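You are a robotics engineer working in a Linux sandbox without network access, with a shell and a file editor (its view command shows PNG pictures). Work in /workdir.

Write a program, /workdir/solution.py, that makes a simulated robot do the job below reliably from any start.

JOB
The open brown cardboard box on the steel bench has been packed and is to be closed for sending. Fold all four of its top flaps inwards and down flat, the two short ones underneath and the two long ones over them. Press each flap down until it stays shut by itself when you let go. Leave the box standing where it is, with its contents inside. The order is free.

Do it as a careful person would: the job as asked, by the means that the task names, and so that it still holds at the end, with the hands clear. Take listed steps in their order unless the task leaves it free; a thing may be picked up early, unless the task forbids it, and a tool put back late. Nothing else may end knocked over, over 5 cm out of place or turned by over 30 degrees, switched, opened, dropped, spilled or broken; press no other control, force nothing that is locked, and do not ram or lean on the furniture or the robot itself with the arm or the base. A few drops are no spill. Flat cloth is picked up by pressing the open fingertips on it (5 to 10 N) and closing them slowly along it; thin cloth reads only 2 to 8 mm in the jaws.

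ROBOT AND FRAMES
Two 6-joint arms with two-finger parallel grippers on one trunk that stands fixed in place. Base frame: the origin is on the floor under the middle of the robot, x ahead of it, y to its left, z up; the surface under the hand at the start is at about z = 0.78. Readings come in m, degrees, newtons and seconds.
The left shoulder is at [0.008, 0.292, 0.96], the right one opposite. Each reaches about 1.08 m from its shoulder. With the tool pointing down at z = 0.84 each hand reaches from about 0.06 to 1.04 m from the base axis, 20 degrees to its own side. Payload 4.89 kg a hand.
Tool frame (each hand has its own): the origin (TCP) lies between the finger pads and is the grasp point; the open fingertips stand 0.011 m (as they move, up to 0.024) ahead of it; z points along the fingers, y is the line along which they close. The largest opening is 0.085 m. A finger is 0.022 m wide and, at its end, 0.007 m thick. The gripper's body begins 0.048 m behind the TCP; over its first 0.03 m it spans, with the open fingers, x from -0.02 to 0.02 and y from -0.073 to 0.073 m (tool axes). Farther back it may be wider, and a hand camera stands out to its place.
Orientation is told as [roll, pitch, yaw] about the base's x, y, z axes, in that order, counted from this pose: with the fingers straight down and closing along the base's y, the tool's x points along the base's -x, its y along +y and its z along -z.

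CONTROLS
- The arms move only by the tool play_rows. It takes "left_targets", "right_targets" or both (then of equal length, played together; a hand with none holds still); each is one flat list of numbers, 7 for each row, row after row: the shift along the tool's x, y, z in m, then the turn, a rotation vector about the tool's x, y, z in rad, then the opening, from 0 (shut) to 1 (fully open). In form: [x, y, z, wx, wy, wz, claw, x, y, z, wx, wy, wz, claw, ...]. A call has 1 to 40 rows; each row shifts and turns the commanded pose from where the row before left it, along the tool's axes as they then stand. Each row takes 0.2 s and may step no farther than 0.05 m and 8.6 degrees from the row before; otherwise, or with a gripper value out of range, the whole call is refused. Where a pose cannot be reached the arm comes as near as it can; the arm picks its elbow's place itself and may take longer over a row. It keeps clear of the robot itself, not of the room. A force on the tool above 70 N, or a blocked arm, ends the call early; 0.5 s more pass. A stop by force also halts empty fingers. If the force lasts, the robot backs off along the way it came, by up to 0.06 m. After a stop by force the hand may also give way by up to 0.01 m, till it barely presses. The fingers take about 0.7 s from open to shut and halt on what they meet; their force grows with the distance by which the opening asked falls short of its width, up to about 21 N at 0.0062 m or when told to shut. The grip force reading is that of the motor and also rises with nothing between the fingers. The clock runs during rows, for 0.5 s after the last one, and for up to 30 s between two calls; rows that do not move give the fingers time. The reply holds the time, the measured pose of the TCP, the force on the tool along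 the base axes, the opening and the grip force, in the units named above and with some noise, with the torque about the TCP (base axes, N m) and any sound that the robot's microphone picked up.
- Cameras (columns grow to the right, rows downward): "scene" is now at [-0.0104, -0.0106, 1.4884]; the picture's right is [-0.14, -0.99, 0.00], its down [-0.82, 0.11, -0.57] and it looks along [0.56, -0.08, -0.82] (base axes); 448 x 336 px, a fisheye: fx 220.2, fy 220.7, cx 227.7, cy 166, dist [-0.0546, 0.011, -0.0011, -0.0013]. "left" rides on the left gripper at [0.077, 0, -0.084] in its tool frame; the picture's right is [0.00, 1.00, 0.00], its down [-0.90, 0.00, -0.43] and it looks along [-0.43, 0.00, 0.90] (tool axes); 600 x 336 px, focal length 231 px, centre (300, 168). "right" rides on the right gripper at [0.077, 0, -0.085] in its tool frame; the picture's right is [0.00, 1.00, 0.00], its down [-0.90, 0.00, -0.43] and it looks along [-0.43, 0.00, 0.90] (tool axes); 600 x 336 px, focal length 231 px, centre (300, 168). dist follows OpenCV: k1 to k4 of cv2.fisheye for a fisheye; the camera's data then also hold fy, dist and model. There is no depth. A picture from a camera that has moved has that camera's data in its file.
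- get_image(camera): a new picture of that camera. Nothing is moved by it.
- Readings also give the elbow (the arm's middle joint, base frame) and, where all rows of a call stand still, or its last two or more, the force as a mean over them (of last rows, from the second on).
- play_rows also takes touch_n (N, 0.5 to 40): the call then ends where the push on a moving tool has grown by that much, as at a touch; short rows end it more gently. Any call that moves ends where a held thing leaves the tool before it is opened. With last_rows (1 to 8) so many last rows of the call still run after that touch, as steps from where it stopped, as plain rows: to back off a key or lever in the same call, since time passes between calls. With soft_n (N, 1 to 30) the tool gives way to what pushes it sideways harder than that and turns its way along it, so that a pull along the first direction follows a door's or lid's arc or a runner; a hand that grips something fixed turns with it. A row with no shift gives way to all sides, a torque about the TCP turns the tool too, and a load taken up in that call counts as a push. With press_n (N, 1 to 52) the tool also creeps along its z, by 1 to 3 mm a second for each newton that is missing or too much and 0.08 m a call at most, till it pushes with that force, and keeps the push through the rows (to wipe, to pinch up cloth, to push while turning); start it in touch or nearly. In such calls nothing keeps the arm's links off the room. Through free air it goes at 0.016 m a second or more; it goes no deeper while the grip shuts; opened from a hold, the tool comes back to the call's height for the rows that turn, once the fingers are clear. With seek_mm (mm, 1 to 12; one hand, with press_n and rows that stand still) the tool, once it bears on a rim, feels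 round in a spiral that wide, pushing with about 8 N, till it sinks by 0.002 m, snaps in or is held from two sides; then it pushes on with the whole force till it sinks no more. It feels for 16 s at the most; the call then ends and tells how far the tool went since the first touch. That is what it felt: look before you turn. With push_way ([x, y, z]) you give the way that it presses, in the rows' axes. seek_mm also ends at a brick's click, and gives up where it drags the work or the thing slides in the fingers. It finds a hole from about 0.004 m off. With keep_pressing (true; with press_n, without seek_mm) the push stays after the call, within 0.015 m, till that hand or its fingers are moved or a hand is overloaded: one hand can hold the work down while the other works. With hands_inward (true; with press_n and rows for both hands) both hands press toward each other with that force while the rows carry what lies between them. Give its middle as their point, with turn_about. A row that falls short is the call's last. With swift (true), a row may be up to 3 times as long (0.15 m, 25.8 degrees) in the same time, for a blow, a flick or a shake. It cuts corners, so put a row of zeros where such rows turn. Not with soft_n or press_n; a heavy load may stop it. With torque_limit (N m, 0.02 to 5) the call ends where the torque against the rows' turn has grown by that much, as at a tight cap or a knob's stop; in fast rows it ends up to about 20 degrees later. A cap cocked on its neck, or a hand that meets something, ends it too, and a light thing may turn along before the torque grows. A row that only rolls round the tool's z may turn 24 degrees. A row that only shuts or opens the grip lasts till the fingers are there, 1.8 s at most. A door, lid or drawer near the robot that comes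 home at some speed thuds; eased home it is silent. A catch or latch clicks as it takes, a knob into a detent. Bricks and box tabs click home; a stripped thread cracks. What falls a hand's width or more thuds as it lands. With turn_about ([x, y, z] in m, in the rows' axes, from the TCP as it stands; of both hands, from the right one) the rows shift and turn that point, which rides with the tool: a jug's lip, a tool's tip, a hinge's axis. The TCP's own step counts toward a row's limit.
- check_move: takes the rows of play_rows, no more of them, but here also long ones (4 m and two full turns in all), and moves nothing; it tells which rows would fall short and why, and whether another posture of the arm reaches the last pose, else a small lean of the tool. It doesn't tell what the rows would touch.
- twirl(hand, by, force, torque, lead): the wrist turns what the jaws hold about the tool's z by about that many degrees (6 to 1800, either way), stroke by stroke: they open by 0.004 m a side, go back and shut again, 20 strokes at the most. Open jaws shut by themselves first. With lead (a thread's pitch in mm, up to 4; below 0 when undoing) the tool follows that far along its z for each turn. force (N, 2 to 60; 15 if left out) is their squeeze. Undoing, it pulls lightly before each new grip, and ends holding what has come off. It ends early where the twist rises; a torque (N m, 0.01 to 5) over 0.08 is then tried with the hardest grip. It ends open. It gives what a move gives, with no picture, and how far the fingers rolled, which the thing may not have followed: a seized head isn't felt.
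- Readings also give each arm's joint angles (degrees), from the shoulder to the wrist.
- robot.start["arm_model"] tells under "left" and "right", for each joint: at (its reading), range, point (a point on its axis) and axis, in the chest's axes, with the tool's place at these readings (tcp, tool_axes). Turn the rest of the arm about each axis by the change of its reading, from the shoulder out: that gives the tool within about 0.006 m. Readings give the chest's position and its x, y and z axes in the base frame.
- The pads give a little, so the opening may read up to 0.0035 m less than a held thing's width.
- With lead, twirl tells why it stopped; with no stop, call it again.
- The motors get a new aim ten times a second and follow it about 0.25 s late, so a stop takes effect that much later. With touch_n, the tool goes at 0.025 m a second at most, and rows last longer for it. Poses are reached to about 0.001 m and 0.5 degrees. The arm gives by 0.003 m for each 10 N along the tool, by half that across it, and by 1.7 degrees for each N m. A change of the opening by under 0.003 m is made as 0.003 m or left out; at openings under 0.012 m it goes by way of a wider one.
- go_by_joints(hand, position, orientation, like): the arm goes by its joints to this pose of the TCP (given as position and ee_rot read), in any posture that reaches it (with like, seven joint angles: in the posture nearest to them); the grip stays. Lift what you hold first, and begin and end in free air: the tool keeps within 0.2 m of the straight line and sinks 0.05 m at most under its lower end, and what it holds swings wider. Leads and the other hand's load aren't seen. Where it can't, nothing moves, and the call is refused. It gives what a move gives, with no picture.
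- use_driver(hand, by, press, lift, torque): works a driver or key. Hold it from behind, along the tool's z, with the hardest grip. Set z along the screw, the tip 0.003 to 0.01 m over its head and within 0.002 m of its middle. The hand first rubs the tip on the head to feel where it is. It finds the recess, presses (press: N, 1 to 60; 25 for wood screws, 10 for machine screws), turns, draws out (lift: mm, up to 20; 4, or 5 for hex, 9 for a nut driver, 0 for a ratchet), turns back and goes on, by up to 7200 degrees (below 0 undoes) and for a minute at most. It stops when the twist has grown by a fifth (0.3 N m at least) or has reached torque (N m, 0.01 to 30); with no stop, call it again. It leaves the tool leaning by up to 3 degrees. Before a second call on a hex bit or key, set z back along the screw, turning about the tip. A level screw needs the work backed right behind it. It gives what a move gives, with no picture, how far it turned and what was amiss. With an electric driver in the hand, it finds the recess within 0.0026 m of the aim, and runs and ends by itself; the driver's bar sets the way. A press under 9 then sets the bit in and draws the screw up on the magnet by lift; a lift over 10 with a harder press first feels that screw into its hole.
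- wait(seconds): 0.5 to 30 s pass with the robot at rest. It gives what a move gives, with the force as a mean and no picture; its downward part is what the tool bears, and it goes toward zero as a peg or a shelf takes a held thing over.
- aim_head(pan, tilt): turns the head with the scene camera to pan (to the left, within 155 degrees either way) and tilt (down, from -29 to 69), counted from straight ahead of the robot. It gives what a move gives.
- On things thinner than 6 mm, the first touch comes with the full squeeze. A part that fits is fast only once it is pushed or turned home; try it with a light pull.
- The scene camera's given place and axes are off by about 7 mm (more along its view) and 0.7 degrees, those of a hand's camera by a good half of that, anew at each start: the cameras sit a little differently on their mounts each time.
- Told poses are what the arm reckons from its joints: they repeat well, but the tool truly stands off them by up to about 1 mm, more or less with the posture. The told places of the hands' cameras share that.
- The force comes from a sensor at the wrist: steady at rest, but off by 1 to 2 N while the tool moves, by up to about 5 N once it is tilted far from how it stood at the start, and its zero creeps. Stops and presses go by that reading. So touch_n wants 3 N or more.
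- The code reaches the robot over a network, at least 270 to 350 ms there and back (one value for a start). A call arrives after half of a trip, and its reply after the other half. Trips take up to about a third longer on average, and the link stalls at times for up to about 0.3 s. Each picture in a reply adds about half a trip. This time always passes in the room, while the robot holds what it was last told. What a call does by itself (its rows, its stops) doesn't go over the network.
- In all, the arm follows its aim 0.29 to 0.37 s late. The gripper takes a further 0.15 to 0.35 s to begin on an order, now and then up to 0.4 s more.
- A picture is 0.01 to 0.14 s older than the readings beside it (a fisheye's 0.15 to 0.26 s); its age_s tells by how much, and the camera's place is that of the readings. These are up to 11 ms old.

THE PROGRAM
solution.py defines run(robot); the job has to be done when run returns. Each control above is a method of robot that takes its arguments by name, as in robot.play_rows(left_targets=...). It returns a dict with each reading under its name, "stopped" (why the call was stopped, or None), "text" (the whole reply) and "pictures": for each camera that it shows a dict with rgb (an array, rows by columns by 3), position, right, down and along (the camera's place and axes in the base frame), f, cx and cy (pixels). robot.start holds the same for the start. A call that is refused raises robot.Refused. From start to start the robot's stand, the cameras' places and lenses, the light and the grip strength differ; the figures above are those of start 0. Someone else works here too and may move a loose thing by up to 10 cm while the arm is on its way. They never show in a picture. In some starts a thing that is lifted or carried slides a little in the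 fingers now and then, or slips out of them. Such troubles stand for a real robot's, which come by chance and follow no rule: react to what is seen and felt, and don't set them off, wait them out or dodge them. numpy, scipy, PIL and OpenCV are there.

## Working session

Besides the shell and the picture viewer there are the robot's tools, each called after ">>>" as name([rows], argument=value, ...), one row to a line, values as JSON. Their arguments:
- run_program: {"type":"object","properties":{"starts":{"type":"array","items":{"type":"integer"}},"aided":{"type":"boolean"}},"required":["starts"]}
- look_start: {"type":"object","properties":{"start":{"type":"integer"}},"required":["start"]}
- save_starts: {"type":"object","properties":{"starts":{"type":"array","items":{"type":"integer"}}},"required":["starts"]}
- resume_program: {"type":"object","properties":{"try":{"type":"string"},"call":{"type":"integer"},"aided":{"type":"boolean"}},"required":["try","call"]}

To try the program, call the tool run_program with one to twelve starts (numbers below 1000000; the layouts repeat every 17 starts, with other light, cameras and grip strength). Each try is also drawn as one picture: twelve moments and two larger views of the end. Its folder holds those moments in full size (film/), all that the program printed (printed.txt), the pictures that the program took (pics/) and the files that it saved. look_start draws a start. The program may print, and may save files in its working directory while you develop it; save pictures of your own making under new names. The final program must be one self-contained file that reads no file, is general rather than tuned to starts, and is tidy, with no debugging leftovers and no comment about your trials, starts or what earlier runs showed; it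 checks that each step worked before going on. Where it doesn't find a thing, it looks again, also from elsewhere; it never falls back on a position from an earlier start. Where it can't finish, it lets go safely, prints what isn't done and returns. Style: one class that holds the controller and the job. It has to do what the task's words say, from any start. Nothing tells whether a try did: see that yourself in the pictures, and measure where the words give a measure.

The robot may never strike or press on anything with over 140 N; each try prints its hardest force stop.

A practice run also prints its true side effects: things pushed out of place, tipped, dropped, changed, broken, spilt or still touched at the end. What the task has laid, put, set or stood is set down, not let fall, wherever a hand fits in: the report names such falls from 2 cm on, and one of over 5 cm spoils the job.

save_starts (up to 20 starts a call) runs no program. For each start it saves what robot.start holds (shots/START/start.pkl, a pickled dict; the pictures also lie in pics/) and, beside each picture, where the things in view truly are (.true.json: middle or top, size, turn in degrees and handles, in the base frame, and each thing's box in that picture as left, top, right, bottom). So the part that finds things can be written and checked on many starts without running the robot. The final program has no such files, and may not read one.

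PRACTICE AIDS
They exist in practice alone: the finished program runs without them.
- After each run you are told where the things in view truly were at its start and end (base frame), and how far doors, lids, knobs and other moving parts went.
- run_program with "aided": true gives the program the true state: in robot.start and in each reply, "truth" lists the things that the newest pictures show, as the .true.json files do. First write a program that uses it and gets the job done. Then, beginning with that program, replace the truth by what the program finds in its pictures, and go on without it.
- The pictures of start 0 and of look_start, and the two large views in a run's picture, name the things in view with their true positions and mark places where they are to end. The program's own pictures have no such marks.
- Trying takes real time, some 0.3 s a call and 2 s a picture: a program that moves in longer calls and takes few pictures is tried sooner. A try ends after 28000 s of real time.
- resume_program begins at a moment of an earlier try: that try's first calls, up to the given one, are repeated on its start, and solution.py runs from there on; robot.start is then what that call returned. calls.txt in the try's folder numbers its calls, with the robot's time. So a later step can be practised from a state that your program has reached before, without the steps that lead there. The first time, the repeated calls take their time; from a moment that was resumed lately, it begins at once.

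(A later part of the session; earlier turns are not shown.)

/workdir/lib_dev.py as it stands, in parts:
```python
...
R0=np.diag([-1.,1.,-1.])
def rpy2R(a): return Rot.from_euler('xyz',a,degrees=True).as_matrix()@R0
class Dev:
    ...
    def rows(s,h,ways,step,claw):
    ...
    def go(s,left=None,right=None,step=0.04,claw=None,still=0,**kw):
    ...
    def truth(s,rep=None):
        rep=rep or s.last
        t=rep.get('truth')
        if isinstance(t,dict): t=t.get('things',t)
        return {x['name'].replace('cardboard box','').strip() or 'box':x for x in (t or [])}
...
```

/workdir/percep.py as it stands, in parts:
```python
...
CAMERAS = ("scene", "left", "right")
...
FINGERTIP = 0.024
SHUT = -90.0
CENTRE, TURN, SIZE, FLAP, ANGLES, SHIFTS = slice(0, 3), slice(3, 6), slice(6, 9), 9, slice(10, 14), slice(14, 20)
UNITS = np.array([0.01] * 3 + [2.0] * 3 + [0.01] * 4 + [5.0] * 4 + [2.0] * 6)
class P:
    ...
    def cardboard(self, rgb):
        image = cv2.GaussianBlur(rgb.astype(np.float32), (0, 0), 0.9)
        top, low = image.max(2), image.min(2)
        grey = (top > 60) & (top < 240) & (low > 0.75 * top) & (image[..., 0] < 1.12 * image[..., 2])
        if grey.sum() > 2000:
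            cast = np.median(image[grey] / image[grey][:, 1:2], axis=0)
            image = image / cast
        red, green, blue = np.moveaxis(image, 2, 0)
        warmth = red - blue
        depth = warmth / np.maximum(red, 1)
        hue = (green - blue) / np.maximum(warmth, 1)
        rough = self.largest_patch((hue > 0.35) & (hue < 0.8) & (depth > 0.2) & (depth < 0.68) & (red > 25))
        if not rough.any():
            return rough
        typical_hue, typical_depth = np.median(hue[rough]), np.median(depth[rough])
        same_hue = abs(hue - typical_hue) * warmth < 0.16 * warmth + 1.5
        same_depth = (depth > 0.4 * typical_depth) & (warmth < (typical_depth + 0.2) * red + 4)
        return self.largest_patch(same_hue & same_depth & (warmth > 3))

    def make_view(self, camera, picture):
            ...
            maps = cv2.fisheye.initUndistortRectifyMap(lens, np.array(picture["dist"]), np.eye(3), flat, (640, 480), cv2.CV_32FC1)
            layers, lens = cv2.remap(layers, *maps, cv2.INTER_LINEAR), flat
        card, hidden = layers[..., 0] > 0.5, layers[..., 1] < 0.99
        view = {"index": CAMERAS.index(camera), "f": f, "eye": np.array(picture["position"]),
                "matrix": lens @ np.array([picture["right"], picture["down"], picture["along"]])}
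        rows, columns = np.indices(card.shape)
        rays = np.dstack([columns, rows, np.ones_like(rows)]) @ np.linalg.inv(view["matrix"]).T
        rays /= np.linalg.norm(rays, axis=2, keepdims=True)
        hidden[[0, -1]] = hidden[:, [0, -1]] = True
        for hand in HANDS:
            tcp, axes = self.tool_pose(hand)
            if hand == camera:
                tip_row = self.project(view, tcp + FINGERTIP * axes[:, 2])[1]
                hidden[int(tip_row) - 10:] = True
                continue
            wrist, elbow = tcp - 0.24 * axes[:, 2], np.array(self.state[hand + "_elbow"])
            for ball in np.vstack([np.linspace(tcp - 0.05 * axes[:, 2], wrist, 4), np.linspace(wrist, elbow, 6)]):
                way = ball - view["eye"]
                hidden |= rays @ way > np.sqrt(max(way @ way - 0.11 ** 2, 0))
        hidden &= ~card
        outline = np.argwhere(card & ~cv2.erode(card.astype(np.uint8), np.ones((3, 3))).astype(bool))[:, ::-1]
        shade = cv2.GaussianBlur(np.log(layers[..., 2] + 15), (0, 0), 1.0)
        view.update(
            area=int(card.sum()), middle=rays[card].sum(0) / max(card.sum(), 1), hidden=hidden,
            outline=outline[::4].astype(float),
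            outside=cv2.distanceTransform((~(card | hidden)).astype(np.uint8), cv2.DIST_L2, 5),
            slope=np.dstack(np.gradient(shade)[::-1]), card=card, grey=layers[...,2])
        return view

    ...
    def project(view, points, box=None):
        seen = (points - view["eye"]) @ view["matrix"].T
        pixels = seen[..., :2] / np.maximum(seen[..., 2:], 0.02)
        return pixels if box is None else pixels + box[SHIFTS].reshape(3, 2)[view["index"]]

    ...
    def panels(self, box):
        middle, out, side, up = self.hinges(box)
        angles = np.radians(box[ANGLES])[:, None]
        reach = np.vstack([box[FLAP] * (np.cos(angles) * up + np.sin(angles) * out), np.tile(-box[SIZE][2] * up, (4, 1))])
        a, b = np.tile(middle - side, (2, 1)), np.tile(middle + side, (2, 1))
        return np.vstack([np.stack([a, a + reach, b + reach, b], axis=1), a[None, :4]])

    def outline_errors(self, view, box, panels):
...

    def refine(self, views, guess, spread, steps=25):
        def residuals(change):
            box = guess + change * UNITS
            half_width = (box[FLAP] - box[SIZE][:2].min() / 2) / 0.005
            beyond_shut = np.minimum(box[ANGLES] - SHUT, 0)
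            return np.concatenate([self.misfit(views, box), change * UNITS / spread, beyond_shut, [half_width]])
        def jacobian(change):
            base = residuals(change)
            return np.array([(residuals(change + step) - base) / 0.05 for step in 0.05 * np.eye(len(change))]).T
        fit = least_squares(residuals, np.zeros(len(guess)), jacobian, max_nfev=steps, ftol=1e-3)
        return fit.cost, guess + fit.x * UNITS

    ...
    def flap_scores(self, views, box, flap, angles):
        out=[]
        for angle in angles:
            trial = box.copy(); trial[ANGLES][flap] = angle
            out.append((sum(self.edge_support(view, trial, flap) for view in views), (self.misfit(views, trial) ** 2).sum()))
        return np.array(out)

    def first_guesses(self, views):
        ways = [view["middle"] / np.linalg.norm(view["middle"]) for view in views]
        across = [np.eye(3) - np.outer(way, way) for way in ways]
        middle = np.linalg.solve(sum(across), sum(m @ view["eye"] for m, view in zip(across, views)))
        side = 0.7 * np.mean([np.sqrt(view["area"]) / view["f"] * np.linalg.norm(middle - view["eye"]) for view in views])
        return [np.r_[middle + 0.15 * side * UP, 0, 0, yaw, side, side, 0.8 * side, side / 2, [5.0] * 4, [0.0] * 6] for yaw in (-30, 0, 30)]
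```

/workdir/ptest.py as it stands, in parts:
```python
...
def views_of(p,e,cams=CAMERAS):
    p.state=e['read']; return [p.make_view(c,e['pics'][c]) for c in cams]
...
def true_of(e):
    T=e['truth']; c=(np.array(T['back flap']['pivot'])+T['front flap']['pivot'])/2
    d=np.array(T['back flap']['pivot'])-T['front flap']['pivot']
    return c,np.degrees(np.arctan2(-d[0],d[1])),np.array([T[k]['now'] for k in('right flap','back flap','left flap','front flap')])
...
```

View /workdir/v1.png

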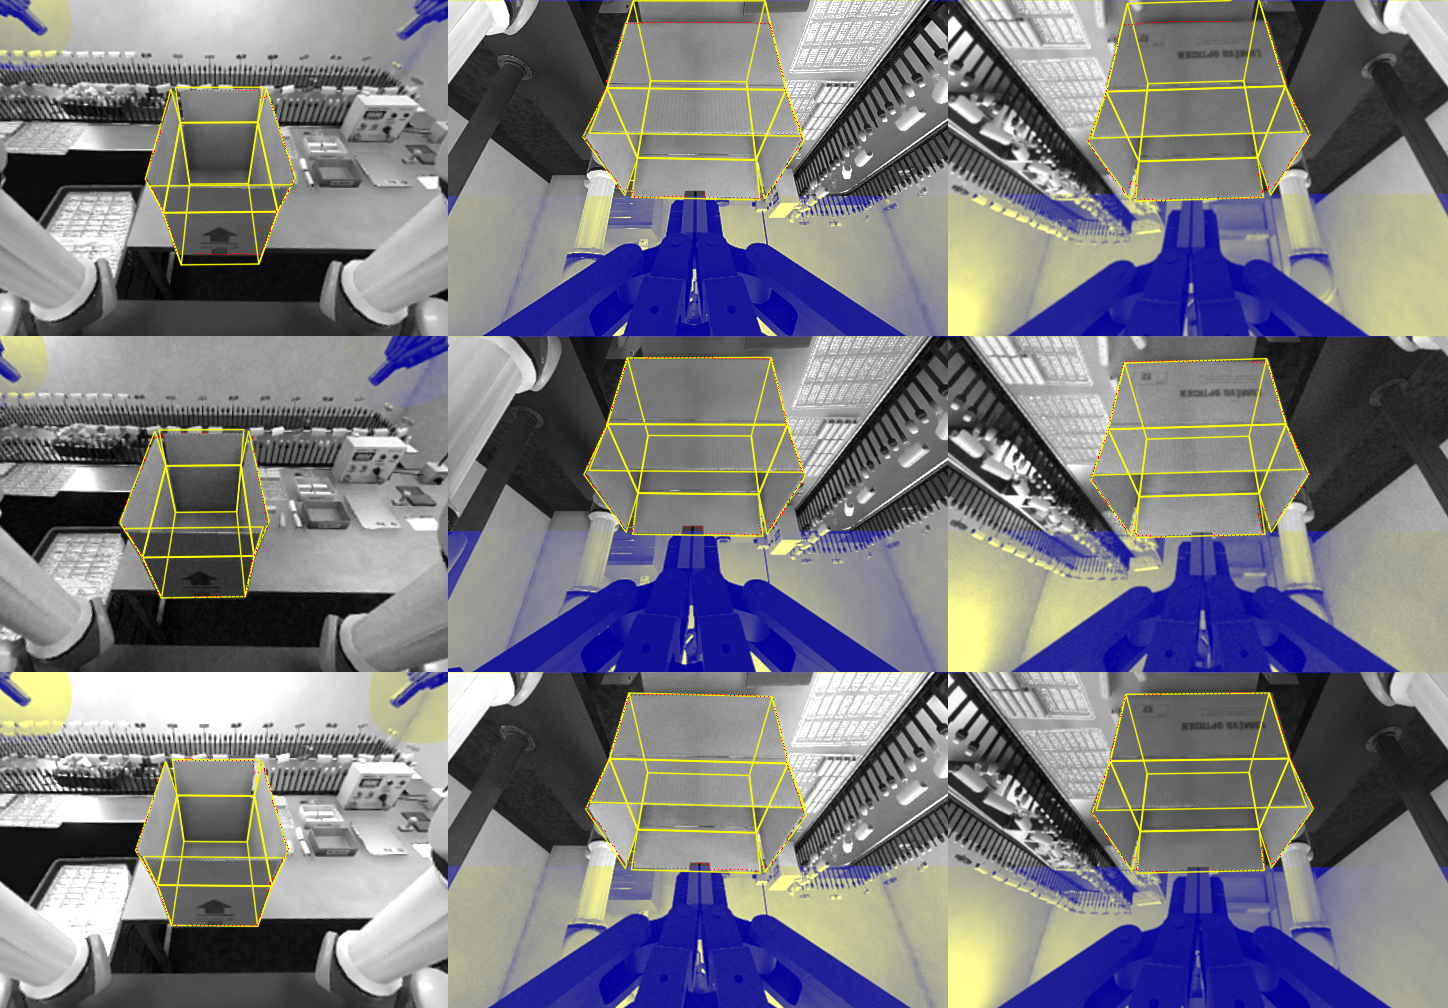

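```bash
cd /workdir; python3 - <<'E'
s=open('percep.py').read()
s=s.replace("        hidden[[0, -1]] = hidden[:, [0, -1]] = True\n","")
s=s.replace("""        hidden &= ~card
""","""        hidden &= ~card
        _, patches = cv2.connectedComponents((card | hidden).astype(np.uint8))
        maybe_card = np.isin(patches, patches[card][:1])
""")
s=s.replace("(~(card | hidden)).astype(np.uint8), cv2.DIST_L2","(~maybe_card).astype(np.uint8), cv2.DIST_L2")
s=s.replace("""        reach = np.vstack([box[FLAP] * (np.cos(angles) * up + np.sin(angles) * out), np.tile(-box[SIZE][2] * up, (4, 1))])
        a, b = np.tile(middle - side, (2, 1)), np.tile(middle + side, (2, 1))
        return np.vstack([np.stack([a, a + reach, b + reach, b], axis=1), a[None, :4]])
""","""        reach = box[FLAP] * (np.cos(angles) * up + np.sin(angles) * out)
        edge = side * (1 - BOARD / np.linalg.norm(side, axis=1, keepdims=True))
        depth = box[SIZE][2] * up
        flaps = np.stack([middle - edge, middle - edge + reach, middle + edge + reach, middle + edge], axis=1)
        walls = np.stack([middle - side, middle - side - depth, middle + side - depth, middle + side], axis=1)
        return np.vstack([flaps, walls, walls[None, :, 0]])
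""")
s=s.replace("SHUT = -90.0","SHUT = -90.0\nBOARD = 0.004")
s=s.replace("min() / 2) / 0.005","min() / 2) / 0.001")
s=s.replace("max_nfev=steps, ftol=1e-3","max_nfev=steps, ftol=2e-4").replace("steps=25","steps=40")
open('percep.py','w').write(s)
E
python3 ptest.py
```

```text
005_start2/ [243, 208, 243] dc [ 5. -1.  0.] turn [-0.1 -1.2  0.5] size [0.37  0.274 0.232 0.137] a [5. 6. 8. 6.] sh [-1.1 -3.1 -4.2 -1.2  0.4 -0.6] 0.2 1.2
006_start0/ [159, 158, 159] dc [2. 1. 3.] turn [ 0.3 -1.5  0.4] size [0.373 0.274 0.236 0.137] a [5. 8. 7. 6.] sh [-3.  -0.7 -2.5  0.3 -1.  -0.9] 0.2 1.0
006_start1/ [213, 212, 213] dc [6. 0. 1.] turn [ 0.3 -1.2  0.7] size [0.374 0.27  0.24  0.136] a [4. 5. 8. 5.] sh [ 1.8 -1.6 -1.6  0.3  3.   0.2] 0.1 1.2
006_start10 [288, 286, 325] dc [4. 0. 2.] turn [ 0.1 -1.2  0.1] size [0.377 0.269 0.243 0.134] a [4. 7. 8. 5.] sh [-2.2 -3.5 -3.3 -1.2  2.2  0.1] 0.1 1.1
006_start11 [147, 147, 147] dc [ 2. -2. -1.] turn [ 0.  -1.1  0.5] size [0.374 0.271 0.236 0.136] a [5. 6. 8. 6.] sh [ 2.7  0.7 -1.6  0.8 -0.5  1.1] 0.1 1.0
006_start12 [136, 136, 136] dc [ 1.  3. -2.] turn [ 0.3 -1.1  0. ] size [0.371 0.272 0.235 0.136] a [5. 6. 7. 6.] sh [-0.9  0.7 -1.3 -0.1 -0.3  1. ] 0.1 1.1
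006_start3/ [137, 137, 137] dc [ 2.  3. -2.] turn [ 0.  -1.2  0.6] size [0.37  0.275 0.231 0.138] a [4. 7. 8. 6.] sh [ 2.2 -0.5  0.5  1.2  1.8 -1.1] 0.2 1.2
006_start4/ [143, 133, 185] dc [-2.  2.  0.] turn [ 0.2 -1.1 -0.1] size [0.372 0.275 0.234 0.138] a [5. 8. 7. 5.] sh [-2.6 -1.2 -0.7 -0.4  0.9 -0.3] 0.2 1.5
006_start5/ [235, 229, 230] dc [ 4.  4. -1.] turn [ 0.4 -1.1  0.3] size [0.376 0.273 0.241 0.136] a [4. 6. 8. 6.] sh [ 0.7 -2.6 -2.   0.1  2.4 -0.7] 0.2 1.3
006_start6/ [213, 215, 213] dc [ 4. -1.  3.] turn [ 0.2 -1.1  0.1] size [0.375 0.27  0.237 0.136] a [4. 7. 8. 4.] sh [-1.6 -1.  -2.2 -1.   1.2  1.7] 0.1 1.1
006_start7/ [144, 144, 181] dc [ 4.  0. -4.] turn [ 0.4 -1.2 -0.3] size [0.376 0.276 0.237 0.138] a [5. 7. 7. 7.] sh [-2.3 -2.1 -1.8  0.4  0.9 -1.5] 0.1 1.4
006_start8/ [330, 261, 866] dc [ 3. -2.  2.] turn [ 0.1 -1.6 -0.6] size [0.37  0.274 0.234 0.137] a [5. 9. 7. 4.] sh [-5.6 -3.7 -2.  -0.8  2.  -1.7] 0.1 1.3
006_start9/ [150, 150, 150] dc [ 1. -4. -1.] turn [ 0.3 -1.5  0.7] size [0.371 0.274 0.233 0.138] a [5. 7. 8. 6.] sh [ 2.1 -1.1 -1.6 -1.7  1.   0.8] 0.1 1.0
```

```bash
cd /workdir; cat > exp3.py <<'E'
import pickle
def run(robot):
    d=Dev(robot); log=[]
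    T=d.truth()
    robot.aim_head(pan=0,tilt=45)
    rng=np.random.default_rng(int(robot.start['left_position'][0]*1e4))
    def ctr(T): return (np.array(T['back flap']['pivot'])+T['front flap']['pivot'])/2
    def view(h,c):
        s=1 if h=='left' else -1
        R=Rot.from_euler('x',-s*37,degrees=True).as_matrix()@rpy2R([0,0,-s*90])
        return (c+np.array([0,s*0.38,0.37]),R)
    def look(tag):
        pics={};T={}
        for cam in ('scene','left','right'):
            r=robot.get_image(camera=cam); pics[cam]=r['pictures'][cam]; T.update(d.truth(r))
        if log: T={**log[-1]['truth'],**T}
        log.append(dict(tag=tag,pics=pics,truth=T,read={k:v for k,v in d.last.items() if k not in('pictures','truth')}))
        return T
    c=ctr(T)
    d.go(left=[view('left',c)],right=[view('right',c)],claw=0,still=2)
    T=look('open')
    # shove the box to get other poses: right hand pushes the right wall at its near end
    push=rng.uniform(0.02,0.07)
    d.go(right=[(c+[-0.13,-0.22,0.25],R0),(c+[-0.13,-0.22,-0.10],R0)],step=0.03)
    d.go(right=[(c+[-0.13,-0.22,-0.10],rpy2R([0,0,90]))],step=0.03)
    d.go(right=[(c+[-0.13,-0.15+push,-0.10],rpy2R([0,0,90]))],step=0.005)
    d.go(right=[(c+[-0.13,-0.25,-0.10],None),(c+[-0.13,-0.25,0.25],None),view('right',c)],step=0.03,still=2)
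    T=look('shoved')
    for name,h in (('right flap','left'),('left flap','right'),('back flap','left'),('front flap','right')):
        for goal in (rng.uniform(-55,-15),rng.uniform(-80,-68),rng.uniform(-85,-81),-90):
            f=T[name]; piv=np.array(f['pivot']); ax=np.array(f['axis'])
            out=np.cross(ax,[0,0,1]); out[2]=0; out/=np.linalg.norm(out)
            def P(a,r=0.10,off=0.013):
                a=np.radians(a)
                return piv+out*(r*np.sin(a)+off*np.cos(a))+np.array([0,0,r*np.cos(a)+0.026])
            yaw={'right flap':0,'left flap':0,'back flap':-90,'front flap':90}[name]
            tilt=25 if name=='right flap' else 0
            def O(t): return Rot.from_euler('y',-t,degrees=True).as_matrix()@rpy2R([0,0,yaw])
            def TL(a): return O(tilt*max(0,min(1,(a+70)/70)))
            pre=P(f['now']+20); top=pre.copy(); top[2]=piv[2]+0.137+0.06
            d.go(**{h:[(top,O(tilt)),(pre,TL(f['now']+20))]},step=0.03)
            d.go(**{h:[(P(a),TL(a)) for a in np.linspace(f['now']+16,max(goal,-86),12)]},step=0.015,still=1)
            if goal==-90: d.go(**{h:[(P(-90)-[0,0,0.02],O(0))]},step=0.002,touch_n=5)
            q=d.cmd[h][0].copy(); q[2]=piv[2]+0.137+0.08
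            d.go(**{h:[(q,None),view(h,c)]},still=2)
            T=look(name+' part')
    pickle.dump(log,open('log.pkl','wb'))
E
cat lib_dev.py exp3.py > solution.py
```

```text
(no output)
```

>>> run_program(starts=[13,14,12], aided=true)

```text
start 13: the program ran to its end; ended at 263 s after 112 calls; force stops 0; side effects: none; picture: runs/007_start13/film.png
truly, at the start (base frame, m): cardboard box left flap middle [0.229, -0.001, 1.099], turned to 7.1 degrees (shut -90.0, open 60.0); cardboard box right flap middle [0.618, 0.001, 1.107], turned to 5.5 degrees (shut -90.0, open 60.0); cardboard box back flap middle [0.424, 0.144, 1.108], turned to 5.3 degrees (shut -90.0, open 60.0); cardboard box front flap middle [0.425, -0.143, 1.108], turned to 5.0 degrees (shut -90.0, open 60.0); cardboard box middle [0.428, 0.0, 0.921], turned 0.0 degrees
truly, at the end (base frame, m): cardboard box left flap middle [0.34, 0.098, 1.033], turned to -90.0 degrees (shut -90.0, open 60.0); cardboard box right flap middle [0.564, 0.022, 1.038], turned to -90.0 degrees (shut -90.0, open 60.0); cardboard box back flap middle [0.474, 0.125, 1.04], turned to -90.0 degrees (shut -90.0, open 60.0); cardboard box front flap middle [0.43, -0.006, 1.04], turned to -90.0 degrees (shut -90.0, open 60.0)
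truly, parts that move: cardboard box left flap turns from -90 (shut) to 60 (open) degrees: 7.1 at the start, -90 to 7.2 on the way, -90 at the end; cardboard box right flap turns from -90 (shut) to 60 (open) degrees: 5.5 at the start, -90 to 5.5 on the way, -90 at the end; cardboard box back flap turns from -90 (shut) to 60 (open) degrees: 5.3 at the start, -90 to 5.4 on the way, -90 at the end; cardboard box front flap turns from -90 (shut) to 60 (open) degrees: 5 at the start, -90 to 5 on the way, -90 at the end

start 14: the program ran to its end; ended at 261 s after 112 calls; force stops 0; side effects: none; picture: runs/007_start14/film.png
truly, at the start (base frame, m): cardboard box left flap middle [0.279, -0.001, 1.099], turned to 7.1 degrees (shut -90.0, open 60.0); cardboard box right flap middle [0.668, 0.001, 1.107], turned to 5.5 degrees (shut -90.0, open 60.0); cardboard box back flap middle [0.474, 0.143, 1.108], turned to 5.3 degrees (shut -90.0, open 60.0); cardboard box front flap middle [0.475, -0.143, 1.108], turned to 5.0 degrees (shut -90.0, open 60.0); cardboard box middle [0.478, 0.0, 0.921], turned 0.0 degrees
truly, at the end (base frame, m): cardboard box left flap middle [0.383, 0.08, 1.033], turned to -90.0 degrees (shut -90.0, open 60.0); cardboard box right flap middle [0.611, 0.018, 1.038], turned to -90.0 degrees (shut -90.0, open 60.0); cardboard box back flap middle [0.515, 0.116, 1.04], turned to -90.0 degrees (shut -90.0, open 60.0); cardboard box front flap middle [0.479, -0.017, 1.04], turned to -90.0 degrees (shut -90.0, open 60.0)
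truly, parts that move: cardboard box left flap turns from -90 (shut) to 60 (open) degrees: 7.1 at the start, -90 to 7.2 on the way, -90 at the end; cardboard box right flap turns from -90 (shut) to 60 (open) degrees: 5.5 at the start, -90 to 5.5 on the way, -90 at the end; cardboard box back flap turns from -90 (shut) to 60 (open) degrees: 5.3 at the start, -90 to 5.4 on the way, -90 at the end; cardboard box front flap turns from -90 (shut) to 60 (open) degrees: 5 at the start, -90 to 5 on the way, -90 at the end

start 12: the program ran to its end; ended at 275 s after 112 calls; force stops 0; side effects: none; picture: runs/007_start12/film.png
truly, at the start (base frame, m): cardboard box left flap middle [0.279, 0.049, 1.099], turned to 7.1 degrees (shut -90.0, open 60.0); cardboard box right flap middle [0.668, 0.051, 1.107], turned to 5.5 degrees (shut -90.0, open 60.0); cardboard box back flap middle [0.474, 0.193, 1.108], turned to 5.3 degrees (shut -90.0, open 60.0); cardboard box front flap middle [0.475, -0.093, 1.108], turned to 5.0 degrees (shut -90.0, open 60.0); cardboard box middle [0.478, 0.05, 0.921], turned 0.0 degrees
truly, at the end (base frame, m): cardboard box left flap middle [0.385, 0.136, 1.033], turned to -90.0 degrees (shut -90.0, open 60.0); cardboard box right flap middle [0.613, 0.069, 1.038], turned to -90.0 degrees (shut -90.0, open 60.0); cardboard box back flap middle [0.518, 0.169, 1.04], turned to -90.0 degrees (shut -90.0, open 60.0); cardboard box front flap middle [0.479, 0.037, 1.04], turned to -90.0 degrees (shut -90.0, open 60.0)
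truly, parts that move: cardboard box left flap turns from -90 (shut) to 60 (open) degrees: 7.1 at the start, -90 to 7.1 on the way, -90 at the end; cardboard box right flap turns from -90 (shut) to 60 (open) degrees: 5.5 at the start, -90 to 5.5 on the way, -90 at the end; cardboard box back flap turns from -90 (shut) to 60 (open) degrees: 5.3 at the start, -90 to 5.5 on the way, -90 at the end; cardboard box front flap turns from -90 (shut) to 60 (open) degrees: 5 at the start, -90 to 5 on the way, -90 at the end
```

```bash
cd /workdir; cat > ttest.py <<'E'
from ptest import *
import sys
IDX={'right flap':0,'back flap':1,'left flap':2,'front flap':3}
S0=np.array([1,1,1,0.5,0.5,90,1,1,1,1]+[30]*4+[1,1]+[0.5]*4)
S1=np.array([0.05,0.05,0.0005,0.1,0.1,15]+[0.0003]*4+[5]*4+[0.5]*6)
S2=S1.copy(); S2[10:14]=0.3
def track(p,V,guess,lam,curves=None):
    cost,b=p.refine(V,guess,S1)
    A=np.r_[np.arange(-90,-60,2.),np.arange(-60,61,4.)]
    for k in range(4):
        sc=p.flap_scores(V,b,k,A); tot=sc[:,0]-lam*sc[:,1]
        if curves is not None: curves.append((A,sc))
        b[10+k]=A[np.argmax(tot)]
    g=guess.copy(); g[[0,1,5]]=b[[0,1,5]]; g[10:14]=b[10:14]
    return p.refine(V,g,S2)
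if __name__=='__main__':
  p=P(); lam=float(sys.argv[2]); allc={}
  for f in sorted(glob.glob(sys.argv[1])):
    log=pickle.load(open(f,'rb')); V=views_of(p,log[0])
    cost,b=min([p.refine(V,g,S0) for g in p.first_guesses(V)],key=lambda r:r[0]); print(f)
    for i,e in enumerate(log[1:],1):
        if 'beside' in e['tag']: continue
        cams=CAMERAS
        if 'above' in e['tag']: cams=('scene','right' if e['tag'][:4] in('righ','back') else 'left')
        V=views_of(p,e,cams); g=b.copy(); t=time.time()
        if e['tag'][-4:] in('part','done'): g[10+IDX[e['tag'][:-5]]]=-90
        cur=[]; cost,b=track(p,V,g,lam,cur); c,yaw,a=true_of(e); allc[f,i]=(cur,a)
        err=b[10:14]-a
        print(' ',e['tag'].ljust(17),int(cost),'dc',(b[:3]-c)*1000//1,'dyaw %.1f'%(b[5]-yaw),'true',a.round(),'err',err.round(),'%.1fs'%(time.time()-t),'<<<' if abs(err).max()>4 else '')
  pickle.dump(allc,open('curves.pkl','wb'))
E
python3 ttest.py 'runs/007*/log.pkl' 0.2
```

```text
runs/007_start12/log.pkl
  shoved            177 dc [ 2.  4. -2.] dyaw 0.1 true [6. 5. 7. 1.] err [-1. -0.  1. -1.] 0.5s 
  right flap part   153 dc [ 2.  4. -2.] dyaw -0.0 true [-15.   5.   7.   1.] err [-2. -1.  1. -1.] 0.4s 
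  right flap part   334 dc [ 3.  5. -2.] dyaw 0.0 true [-76.   5.   7.   1.] err [71. -1.  1. -1.] 0.4s <<<
  right flap part   315 dc [ 2.  4. -2.] dyaw 0.3 true [-82.   5.   7.   1.] err [77.  2.  1. -1.] 0.5s <<<
  right flap part   311 dc [ 3.  3. -2.] dyaw 0.2 true [-90.   5.   7.   1.] err [85.  2.  1. -1.] 0.4s <<<
  left flap part    296 dc [ 2.  4. -2.] dyaw 0.4 true [-90.   5. -28.   1.] err [85.  2. -0. -1.] 0.5s <<<
  left flap part    299 dc [ 3.  4. -2.] dyaw 0.3 true [-90.   5. -72.   1.] err [85.  2. -4. -1.] 0.4s <<<
  left flap part    299 dc [ 3.  4. -2.] dyaw 0.4 true [-90.   5. -85.   1.] err [85.  2. -5. -1.] 0.5s <<<
  left flap part    304 dc [ 3.  3. -2.] dyaw 0.3 true [-90.   6. -90.   1.] err [85.  2.  0. -1.] 0.4s <<<
  back flap part    407 dc [ 4.  4. -2.] dyaw 0.1 true [-90. -39. -90.   1.] err [70.  2. -0. -1.] 0.5s <<<
  back flap part    355 dc [ 4.  4. -1.] dyaw 0.2 true [-90. -77. -90.   1.] err [ 0.  1. -0. -1.] 0.4s 
  back flap part    374 dc [ 3.  4. -1.] dyaw 0.2 true [-90. -81. -90.   1.] err [-0. -0. -0. -1.] 0.4s 
  back flap part    284 dc [2. 4. 0.] dyaw 0.2 true [-90. -90. -90.   1.] err [-0. -0. -0. -1.] 0.4s 
  front flap part   275 dc [3. 3. 0.] dyaw 0.2 true [-90. -90. -90. -29.] err [-0. 30. -0. -2.] 0.4s <<<
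  front flap part   319 dc [4. 4. 0.] dyaw -0.0 true [-90. -90. -90. -74.] err [-0. 16. -0.  0.] 0.4s <<<
  front flap part   393 dc [4. 4. 0.] dyaw 0.1 true [-90. -90. -90. -84.] err [-0.  6. -0.  0.] 0.4s <<<
  front flap part   385 dc [4. 4. 0.] dyaw 0.0 true [-90. -90. -90. -90.] err [-0. 30. -0. -0.] 0.4s <<<
runs/007_start13/log.pkl
  shoved            185 dc [ 7.  0. -2.] dyaw 0.8 true [6. 5. 7. 1.] err [-1.  2.  1. -1.] 0.5s 
  right flap part   179 dc [ 8.  1. -3.] dyaw 0.6 true [-18.   5.   7.   1.] err [-2.  2.  1. -1.] 0.4s 
  right flap part   419 dc [ 9.  2. -3.] dyaw 0.7 true [-72.   5.   7.   1.] err [68.  2.  1. -1.] 0.4s <<<
  right flap part   410 dc [10.  3. -4.] dyaw 0.8 true [-81.   5.   7.   1.] err [76.  3.  1. -1.] 0.4s <<<
  right flap part   432 dc [12.  3. -4.] dyaw 0.8 true [-90.   5.   7.   1.] err [85.  2.  1. -1.] 0.4s <<<
  left flap part    424 dc [12.  3. -4.] dyaw 0.7 true [-90.   5. -33.   1.] err [85.  3. -3. -1.] 0.5s <<<
  left flap part    423 dc [12.  3. -4.] dyaw 0.6 true [-90.   5. -70.   1.] err [85.  3. -4. -1.] 0.5s <<<
  left flap part    414 dc [13.  3. -4.] dyaw 0.6 true [-90.   5. -84.   1.] err [86.  3. -4. -1.] 0.5s <<<
  left flap part    444 dc [13.  4. -4.] dyaw 0.6 true [-90.   5. -90.   1.] err [86. -0. -0. -1.] 0.5s <<<
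  back flap part    575 dc [13.  4. -5.] dyaw 0.4 true [-90. -53. -90.   1.] err [65.  1. -0. -1.] 0.4s <<<
  back flap part    311 dc [13.  2. -4.] dyaw 0.8 true [-90. -74. -90.   1.] err [-0.  3. -0. -1.] 0.4s 
  back flap part    437 dc [12.  3. -4.] dyaw 0.8 true [-90. -82. -90.   1.] err [-0. -1. -0. -1.] 0.4s 
  back flap part    486 dc [12.  3. -4.] dyaw 0.9 true [-90. -90. -90.   1.] err [-0. -0. -0. -1.] 0.3s 
  front flap part   322 dc [13.  3. -4.] dyaw 0.6 true [-90. -90. -90. -55.] err [-0. 28. -0. -1.] 0.4s <<<
  front flap part   406 dc [14.  3. -4.] dyaw 0.4 true [-90. -90. -90. -74.] err [-0. 28. -0. -0.] 0.4s <<<
  front flap part   388 dc [14.  3. -4.] dyaw 0.6 true [-90. -90. -90. -83.] err [-0.  6. -0. -0.] 0.4s <<<
  front flap part   399 dc [14.  3. -4.] dyaw 0.6 true [-90. -90. -90. -90.] err [-0. -0. -0. -0.] 0.4s 
runs/007_start14/log.pkl
  shoved            165 dc [-3. -1. -4.] dyaw 0.0 true [6. 5. 7. 1.] err [-1. -0.  1. -1.] 0.5s 
  right flap part   373 dc [-3.  1. -3.] dyaw 0.3 true [-37.   5.   7.   1.] err [-2. -1.  1. -1.] 0.4s 
  right flap part   350 dc [-4.  1. -3.] dyaw 0.4 true [-69.   5.   7.   1.] err [-3. -1.  1. -1.] 0.4s 
  right flap part   282 dc [-4.  2. -2.] dyaw 0.3 true [-81.   5.   7.   1.] err [-7. -1.  1. -1.] 0.4s <<<
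  right flap part   681 dc [-3.  3. -2.] dyaw 0.3 true [-90.   5.   7.   1.] err [ 0.  2.  1. -1.] 0.4s 
  left flap part    315 dc [-5.  1. -1.] dyaw 0.6 true [-90.   5. -19.   1.] err [ 0.  2. -1. -1.] 0.4s 
  left flap part    284 dc [-5.  1. -1.] dyaw 0.6 true [-90.   5. -80.   1.] err [ 0.  2. -6. -1.] 0.4s <<<
  left flap part    321 dc [-6.  1. -2.] dyaw 0.6 true [-90.   5. -84.   1.] err [-0.  2. -6. -1.] 0.4s <<<
  left flap part    331 dc [-6.  1. -1.] dyaw 0.6 true [-90.   5. -90.   1.] err [-0.  3.  0. -1.] 0.3s 
  back flap part    303 dc [-5.  1. -2.] dyaw 0.4 true [-90. -55. -90.   1.] err [ 0.  3.  0. -1.] 0.4s 
  back flap part    248 dc [-5.  1. -2.] dyaw 0.4 true [-90. -76. -90.   1.] err [ 0. -0. -0. -1.] 0.4s 
  back flap part    319 dc [-5.  0. -2.] dyaw 0.5 true [-90. -82. -90.   1.] err [ 0. -1. -0. -1.] 0.3s 
  back flap part    338 dc [-5.  0. -2.] dyaw 0.4 true [-90. -90. -90.   1.] err [ 0. -0. -0. -1.] 0.4s 
  front flap part   793 dc [-4. -1. -2.] dyaw 0.7 true [-90. -90. -90. -24.] err [70. 28.  0. -3.] 0.4s <<<
  front flap part   386 dc [-4. -1. -2.] dyaw 0.4 true [-90. -90. -90. -71.] err [-0. 29. -0.  2.] 0.4s <<<
  front flap part   358 dc [-4. -1. -2.] dyaw 0.3 true [-90. -90. -90. -83.] err [-0.  6. -0.  2.] 0.4s <<<
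  front flap part   321 dc [-4. -1. -2.] dyaw 0.3 true [-90. -90. -90. -90.] err [-0. -0. -0. 33.] 0.4s <<<
```

```bash
cd /workdir; cat > curves.py <<'E'
import pickle,numpy as np,sys
np.set_printoptions(linewidth=250,suppress=True)
C=pickle.load(open('curves.pkl','rb'))
f=sys.argv[1]
for i,k in eval(sys.argv[2]):
    cur,a=C[f,i]; A,sc=cur[k]; sel=[0,1,2,3,4,5,7,9,12,15,18,21,24,27,29,30,31,32]
    if (i,k)==eval(sys.argv[2])[0]: print(' '*22,' '.join('%5d'%x for x in A[sel]))
    print('%2d flap%d true %4d edge'%(i,k,a[k]),' '.join('%5d'%x for x in sc[sel,0]))
    print('                   sil',' '.join('%5d'%x for x in sc[sel,1]-sc[:,1].min()))
E
python3 curves.py runs/007_start13/log.pkl '[(3,0),(4,0),(5,0),(7,2),(8,2),(9,2),(11,1),(12,1),(13,1),(15,1),(15,3),(16,1),(16,3),(17,1),(17,3)]';python3 curves.py runs/007_start14/log.pkl '[(4,0),(17,1),(17,3)]'
```

```text
                         -90   -88   -86   -84   -82   -80   -76   -72   -66   -60   -48   -36   -24   -12    -4     0     4     8
 3 flap0 true  -72 edge     6     0    17    48    70    77    78   -13   -22   -12    -8   -10    13    32    94    89    82    85
                   sil   158   158   158   158   158   158   158   158   158   158   219   166     8    75   207   342   542   733
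 4 flap0 true  -81 edge    76    68    64    49     2   -19   -28   -34   -40   -29   -18   -13     7    33    92    94    83    84
                   sil   156   156   156   156   156   156   156   156   156   156   215   145     5    88   222   350   548   744
 5 flap0 true  -90 edge    -2   -18   -25   -27   -30   -31   -32   -38   -47   -43   -20   -13     7    30    96    95    82    81
                   sil   326   326   326   326   326   326   326   326   326   326   383   291    26    77   215   346   545   741
 7 flap2 true  -69 edge   -18    -9    -4     0    14    54    87    82    53    34    10    10   -17   -17    53    39    54    37
                   sil     0     0     0     0     0     0     0     0     0     0     0    21    73   133   149   226   360   548
 8 flap2 true  -83 edge    61    75    72    66    62    59    42    11     4    -9   -24   -40     5   -22    58    41    60    39
                   sil     0     0     0     0     0     0     0     0     0     1     1    23    72   132   146   220   358   550
 9 flap2 true  -90 edge    80    72    64    52    25    10     5     0    -4   -13   -33   -41   -33    20    62    41    56    38
                   sil     0     0     0     0     0     0     0     0     0     0     0    19    69   128   141   227   353   550
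11 flap1 true  -73 edge     0     4     9    19    38    92   157   141     2    77    37   118    86   112    62    57    46    40
                   sil   257   256   230   198   163   126    50     0    19    66   319   680  1203  1800  2191  2379  2538  2659
12 flap1 true  -82 edge    91   137   148   146   125    96    53    22    -4    78    42   120    88    82   107   110    49    40
                   sil    99    96    67    44    31    23     7     0    13    34   260   592  1108  1722  2145  2355  2534  2675
13 flap1 true  -90 edge    89    76    63    52    33    23    20    18     0    79    41   120    83    81    69    89    86    39
                   sil     0    14    18    21    18    13     2     1    10    15   203   522  1057  1711  2132  2314  2463  2584
15 flap1 true  -90 edge    69    63    53    49    49    54    79    82    78    71    14    83    65   154   120   140    99    56
                   sil    22    29    19    12     5     0     0    22    53    76   284   611  1138  1757  2171  2352  2501  2617
15 flap3 true  -73 edge   -34   -28   -18    -4    10    22    53    57    -4   -16     0    57    61    11    19    15    32    72
                   sil    62    64    60    54    41    26     3    10     5     1   178   614  1061  1416  1606  1677  1737  1790
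16 flap1 true  -90 edge    99   102   120   121   106    78    -5   -11   -20    62    20    85    65    66   162   148   123    71
                   sil     0     9     9    13    16    19    19    27    49    65   264   592  1109  1723  2139  2323  2471  2585
16 flap3 true  -83 edge    22    40   122   130   110    24     3    -8   -26   -20     6    61    66     7    14     9    15    62
                   sil   131   133   125   114   101    90    70    63     4    24   309   784  1231  1589  1757  1824  1876  1920
17 flap1 true  -90 edge    87    80    28     6   -11   -16   -19   -21   -20    63    15    85    60    72    59   109    64    45
                   sil     0    18    27    37    45    47    44    49    64    72   268   587  1110  1727  2143  2319  2473  2585
17 flap3 true  -90 edge    77    59    19     5    -6   -11   -16   -24   -37   -37     4    58    62     5     8     3     5    52
                   sil   113   126   125   117   108    94    79    67     6    30   322   824  1272  1616  1776  1837  1883  1921
                         -90   -88   -86   -84   -82   -80   -76   -72   -66   -60   -48   -36   -24   -12    -4     0     4     8
 4 flap0 true  -81 edge    61    77    74    65    60    50   -32   -39   -45   -49   -20   -32    -3    23    80    85    72    73
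                   sil     3     3     3     3     3     3     3     3     3     3    44    82    16   150   327   478   665   858
17 flap1 true  -90 edge    67    67    36    -8   -11   -20   -30   -39   -26    59     0    46    50    33    34    47    85    21
                   sil     0     3     1     4    10    11     5     2    18    56   283   615  1125  1749  2157  2346  2505  2626
17 flap3 true  -90 edge    62    62    15    -2    -8   -14   -12   -20   -22   -15    13    54    56   -29   -10   -15    21     4
                   sil   135   138   133   122   110    95    71    73    25     2   336   907  1340  1687  1847  1904  1951  1997
```

```bash
cd /workdir; cat > mview.py <<'E'
from ptest import *
p=P(); rows=[]
for f,i,cam in eval(sys.argv[1]):
    e=pickle.load(open(f'runs/{f}/log.pkl','rb'))[i]; im=e['pics'][cam]['rgb']; m=p.cardboard(im)
    x0,y0=(110,60) if cam=='scene' else (180,0)
    im=cv2.resize(im[y0:y0+210,x0:x0+240,::-1],None,fx=2,fy=2,interpolation=cv2.INTER_CUBIC); m=cv2.resize(m[y0:y0+210,x0:x0+240].astype(np.uint8),None,fx=2,fy=2,interpolation=0)
    cs,_=cv2.findContours(m,cv2.RETR_LIST,cv2.CHAIN_APPROX_NONE); cv2.drawContours(im,cs,-1,(0,255,0),1); rows.append(im)
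cv2.imwrite('v1.png',np.vstack([np.hstack(rows[i:i+3]) for i in range(0,len(rows),3)]))
E
python3 mview.py "[('007_start13',5,'scene'),('007_start13',17,'scene'),('007_start12',5,'scene'),('007_start13',17,'left'),('007_start13',17,'right'),('007_start14',17,'scene')]"
```

```text
(no output)
```

View /workdir/v1.png

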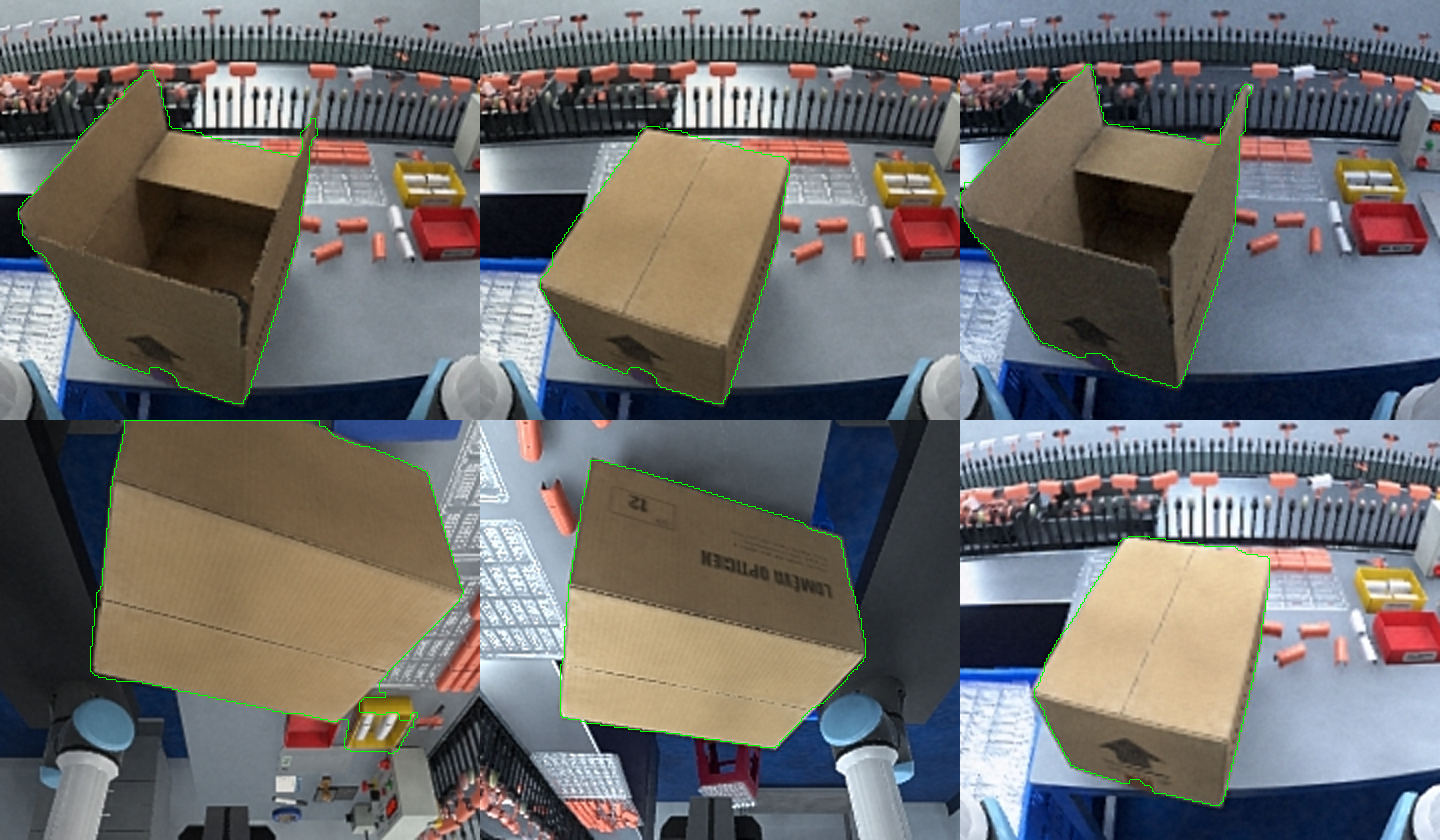

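```bash
cd /workdir; cat > mstat.py <<'E'
from ttest import *
import os
# reference fits (true angles fixed), cached; then mask errors against the fitted silhouettes
p=P(); files=sorted(glob.glob('runs/00[567]*/log.pkl'))
if not os.path.exists('ref.pkl'):
    ref={}
    for f in files:
        log=pickle.load(open(f,'rb')); V=views_of(p,log[0])
        cost,b=min([p.refine(V,g,S0) for g in p.first_guesses(V)],key=lambda r:r[0])
        for i,e in enumerate(log):
            if e['tag'].split()[-1] in('above','beside'): continue
            c,yaw,a=true_of(e); g=b.copy(); g[:2]=c[:2]; g[5]=yaw; g[10:14]=a; S=S2.copy(); S[:2]=0.002; S[5]=0.3
            ref[f,i]=p.refine(views_of(p,e),g,S)[1]
    pickle.dump(ref,open('ref.pkl','wb'))
ref=pickle.load(open('ref.pkl','rb')); res=[]
for f in files:
    log=pickle.load(open(f,'rb'))
    for i,e in enumerate(log):
        if (f,i) not in ref or ('007' in f and i%2==0): continue
        b=ref[f,i]
        for v in views_of(p,e):
            m=np.zeros(v['card'].shape,np.uint8)
            for q in p.project(v,p.panels(b),b): cv2.fillConvexPoly(m,(q*16).astype(np.int32),1,8,4)
            k=np.ones((7,7)); leak=(v['card']&(cv2.dilate(m,k)==0)).sum(); miss=((cv2.erode(m,k)>0)&~v['card']&~v['hidden']).sum()
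            res.append((leak,miss,f.split('/')[1],i,CAMERAS[v['index']]))
print('leak',np.mean([r[0] for r in res]).round(1),[(int(r[0]),)+r[2:] for r in sorted(res,reverse=True)[:5]])
print('miss',np.mean([r[1] for r in res]).round(1),[(int(r[1]),)+r[2:] for r in sorted(res,key=lambda r:-r[1])[:5]])
E
python3 mstat.py
sed -i 's/< 0.16 \* warmth + 1.5/< 0.11 * warmth + 2/' percep.py; python3 mstat.py
sed -i 's/< 0.11 \* warmth + 2/< 0.08 * warmth + 2.5/' percep.py; python3 mstat.py
```

```text
leak 113.5 [(694, '007_start14', 5, 'left'), (607, '007_start12', 13, 'left'), (603, '007_start12', 9, 'left'), (603, '007_start12', 7, 'left'), (600, '007_start12', 17, 'left')]
miss 23.6 [(332, '006_start10', 6, 'scene'), (331, '006_start10', 3, 'scene'), (267, '006_start10', 0, 'scene'), (241, '006_start1', 3, 'scene'), (241, '006_start1', 6, 'scene')]
leak 43.1 [(421, '007_start12', 17, 'left'), (408, '007_start12', 15, 'left'), (373, '007_start12', 11, 'left'), (369, '006_start12', 12, 'left'), (308, '007_start12', 13, 'left')]
miss 25.6 [(337, '006_start10', 6, 'scene'), (336, '006_start10', 3, 'scene'), (293, '006_start10', 0, 'scene'), (266, '006_start1', 6, 'scene'), (251, '006_start1', 3, 'scene')]
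leak 20.8 [(261, '007_start12', 17, 'left'), (231, '006_start12', 12, 'left'), (188, '007_start14', 13, 'left'), (185, '006_start0', 12, 'left'), (182, '007_start12', 15, 'left')]
miss 27.8 [(342, '006_start10', 3, 'scene'), (340, '006_start10', 6, 'scene'), (298, '007_start14', 13, 'left'), (296, '006_start10', 0, 'scene'), (275, '006_start1', 6, 'scene')]
```

```bash
cd /workdir; python3 mview.py "[('006_start10',3,'scene'),('006_start1',6,'scene'),('006_start12',0,'scene'),('007_start12',17,'left'),('006_start12',12,'left'),('007_start14',13,'left')]"
```

```text
(no output)
```

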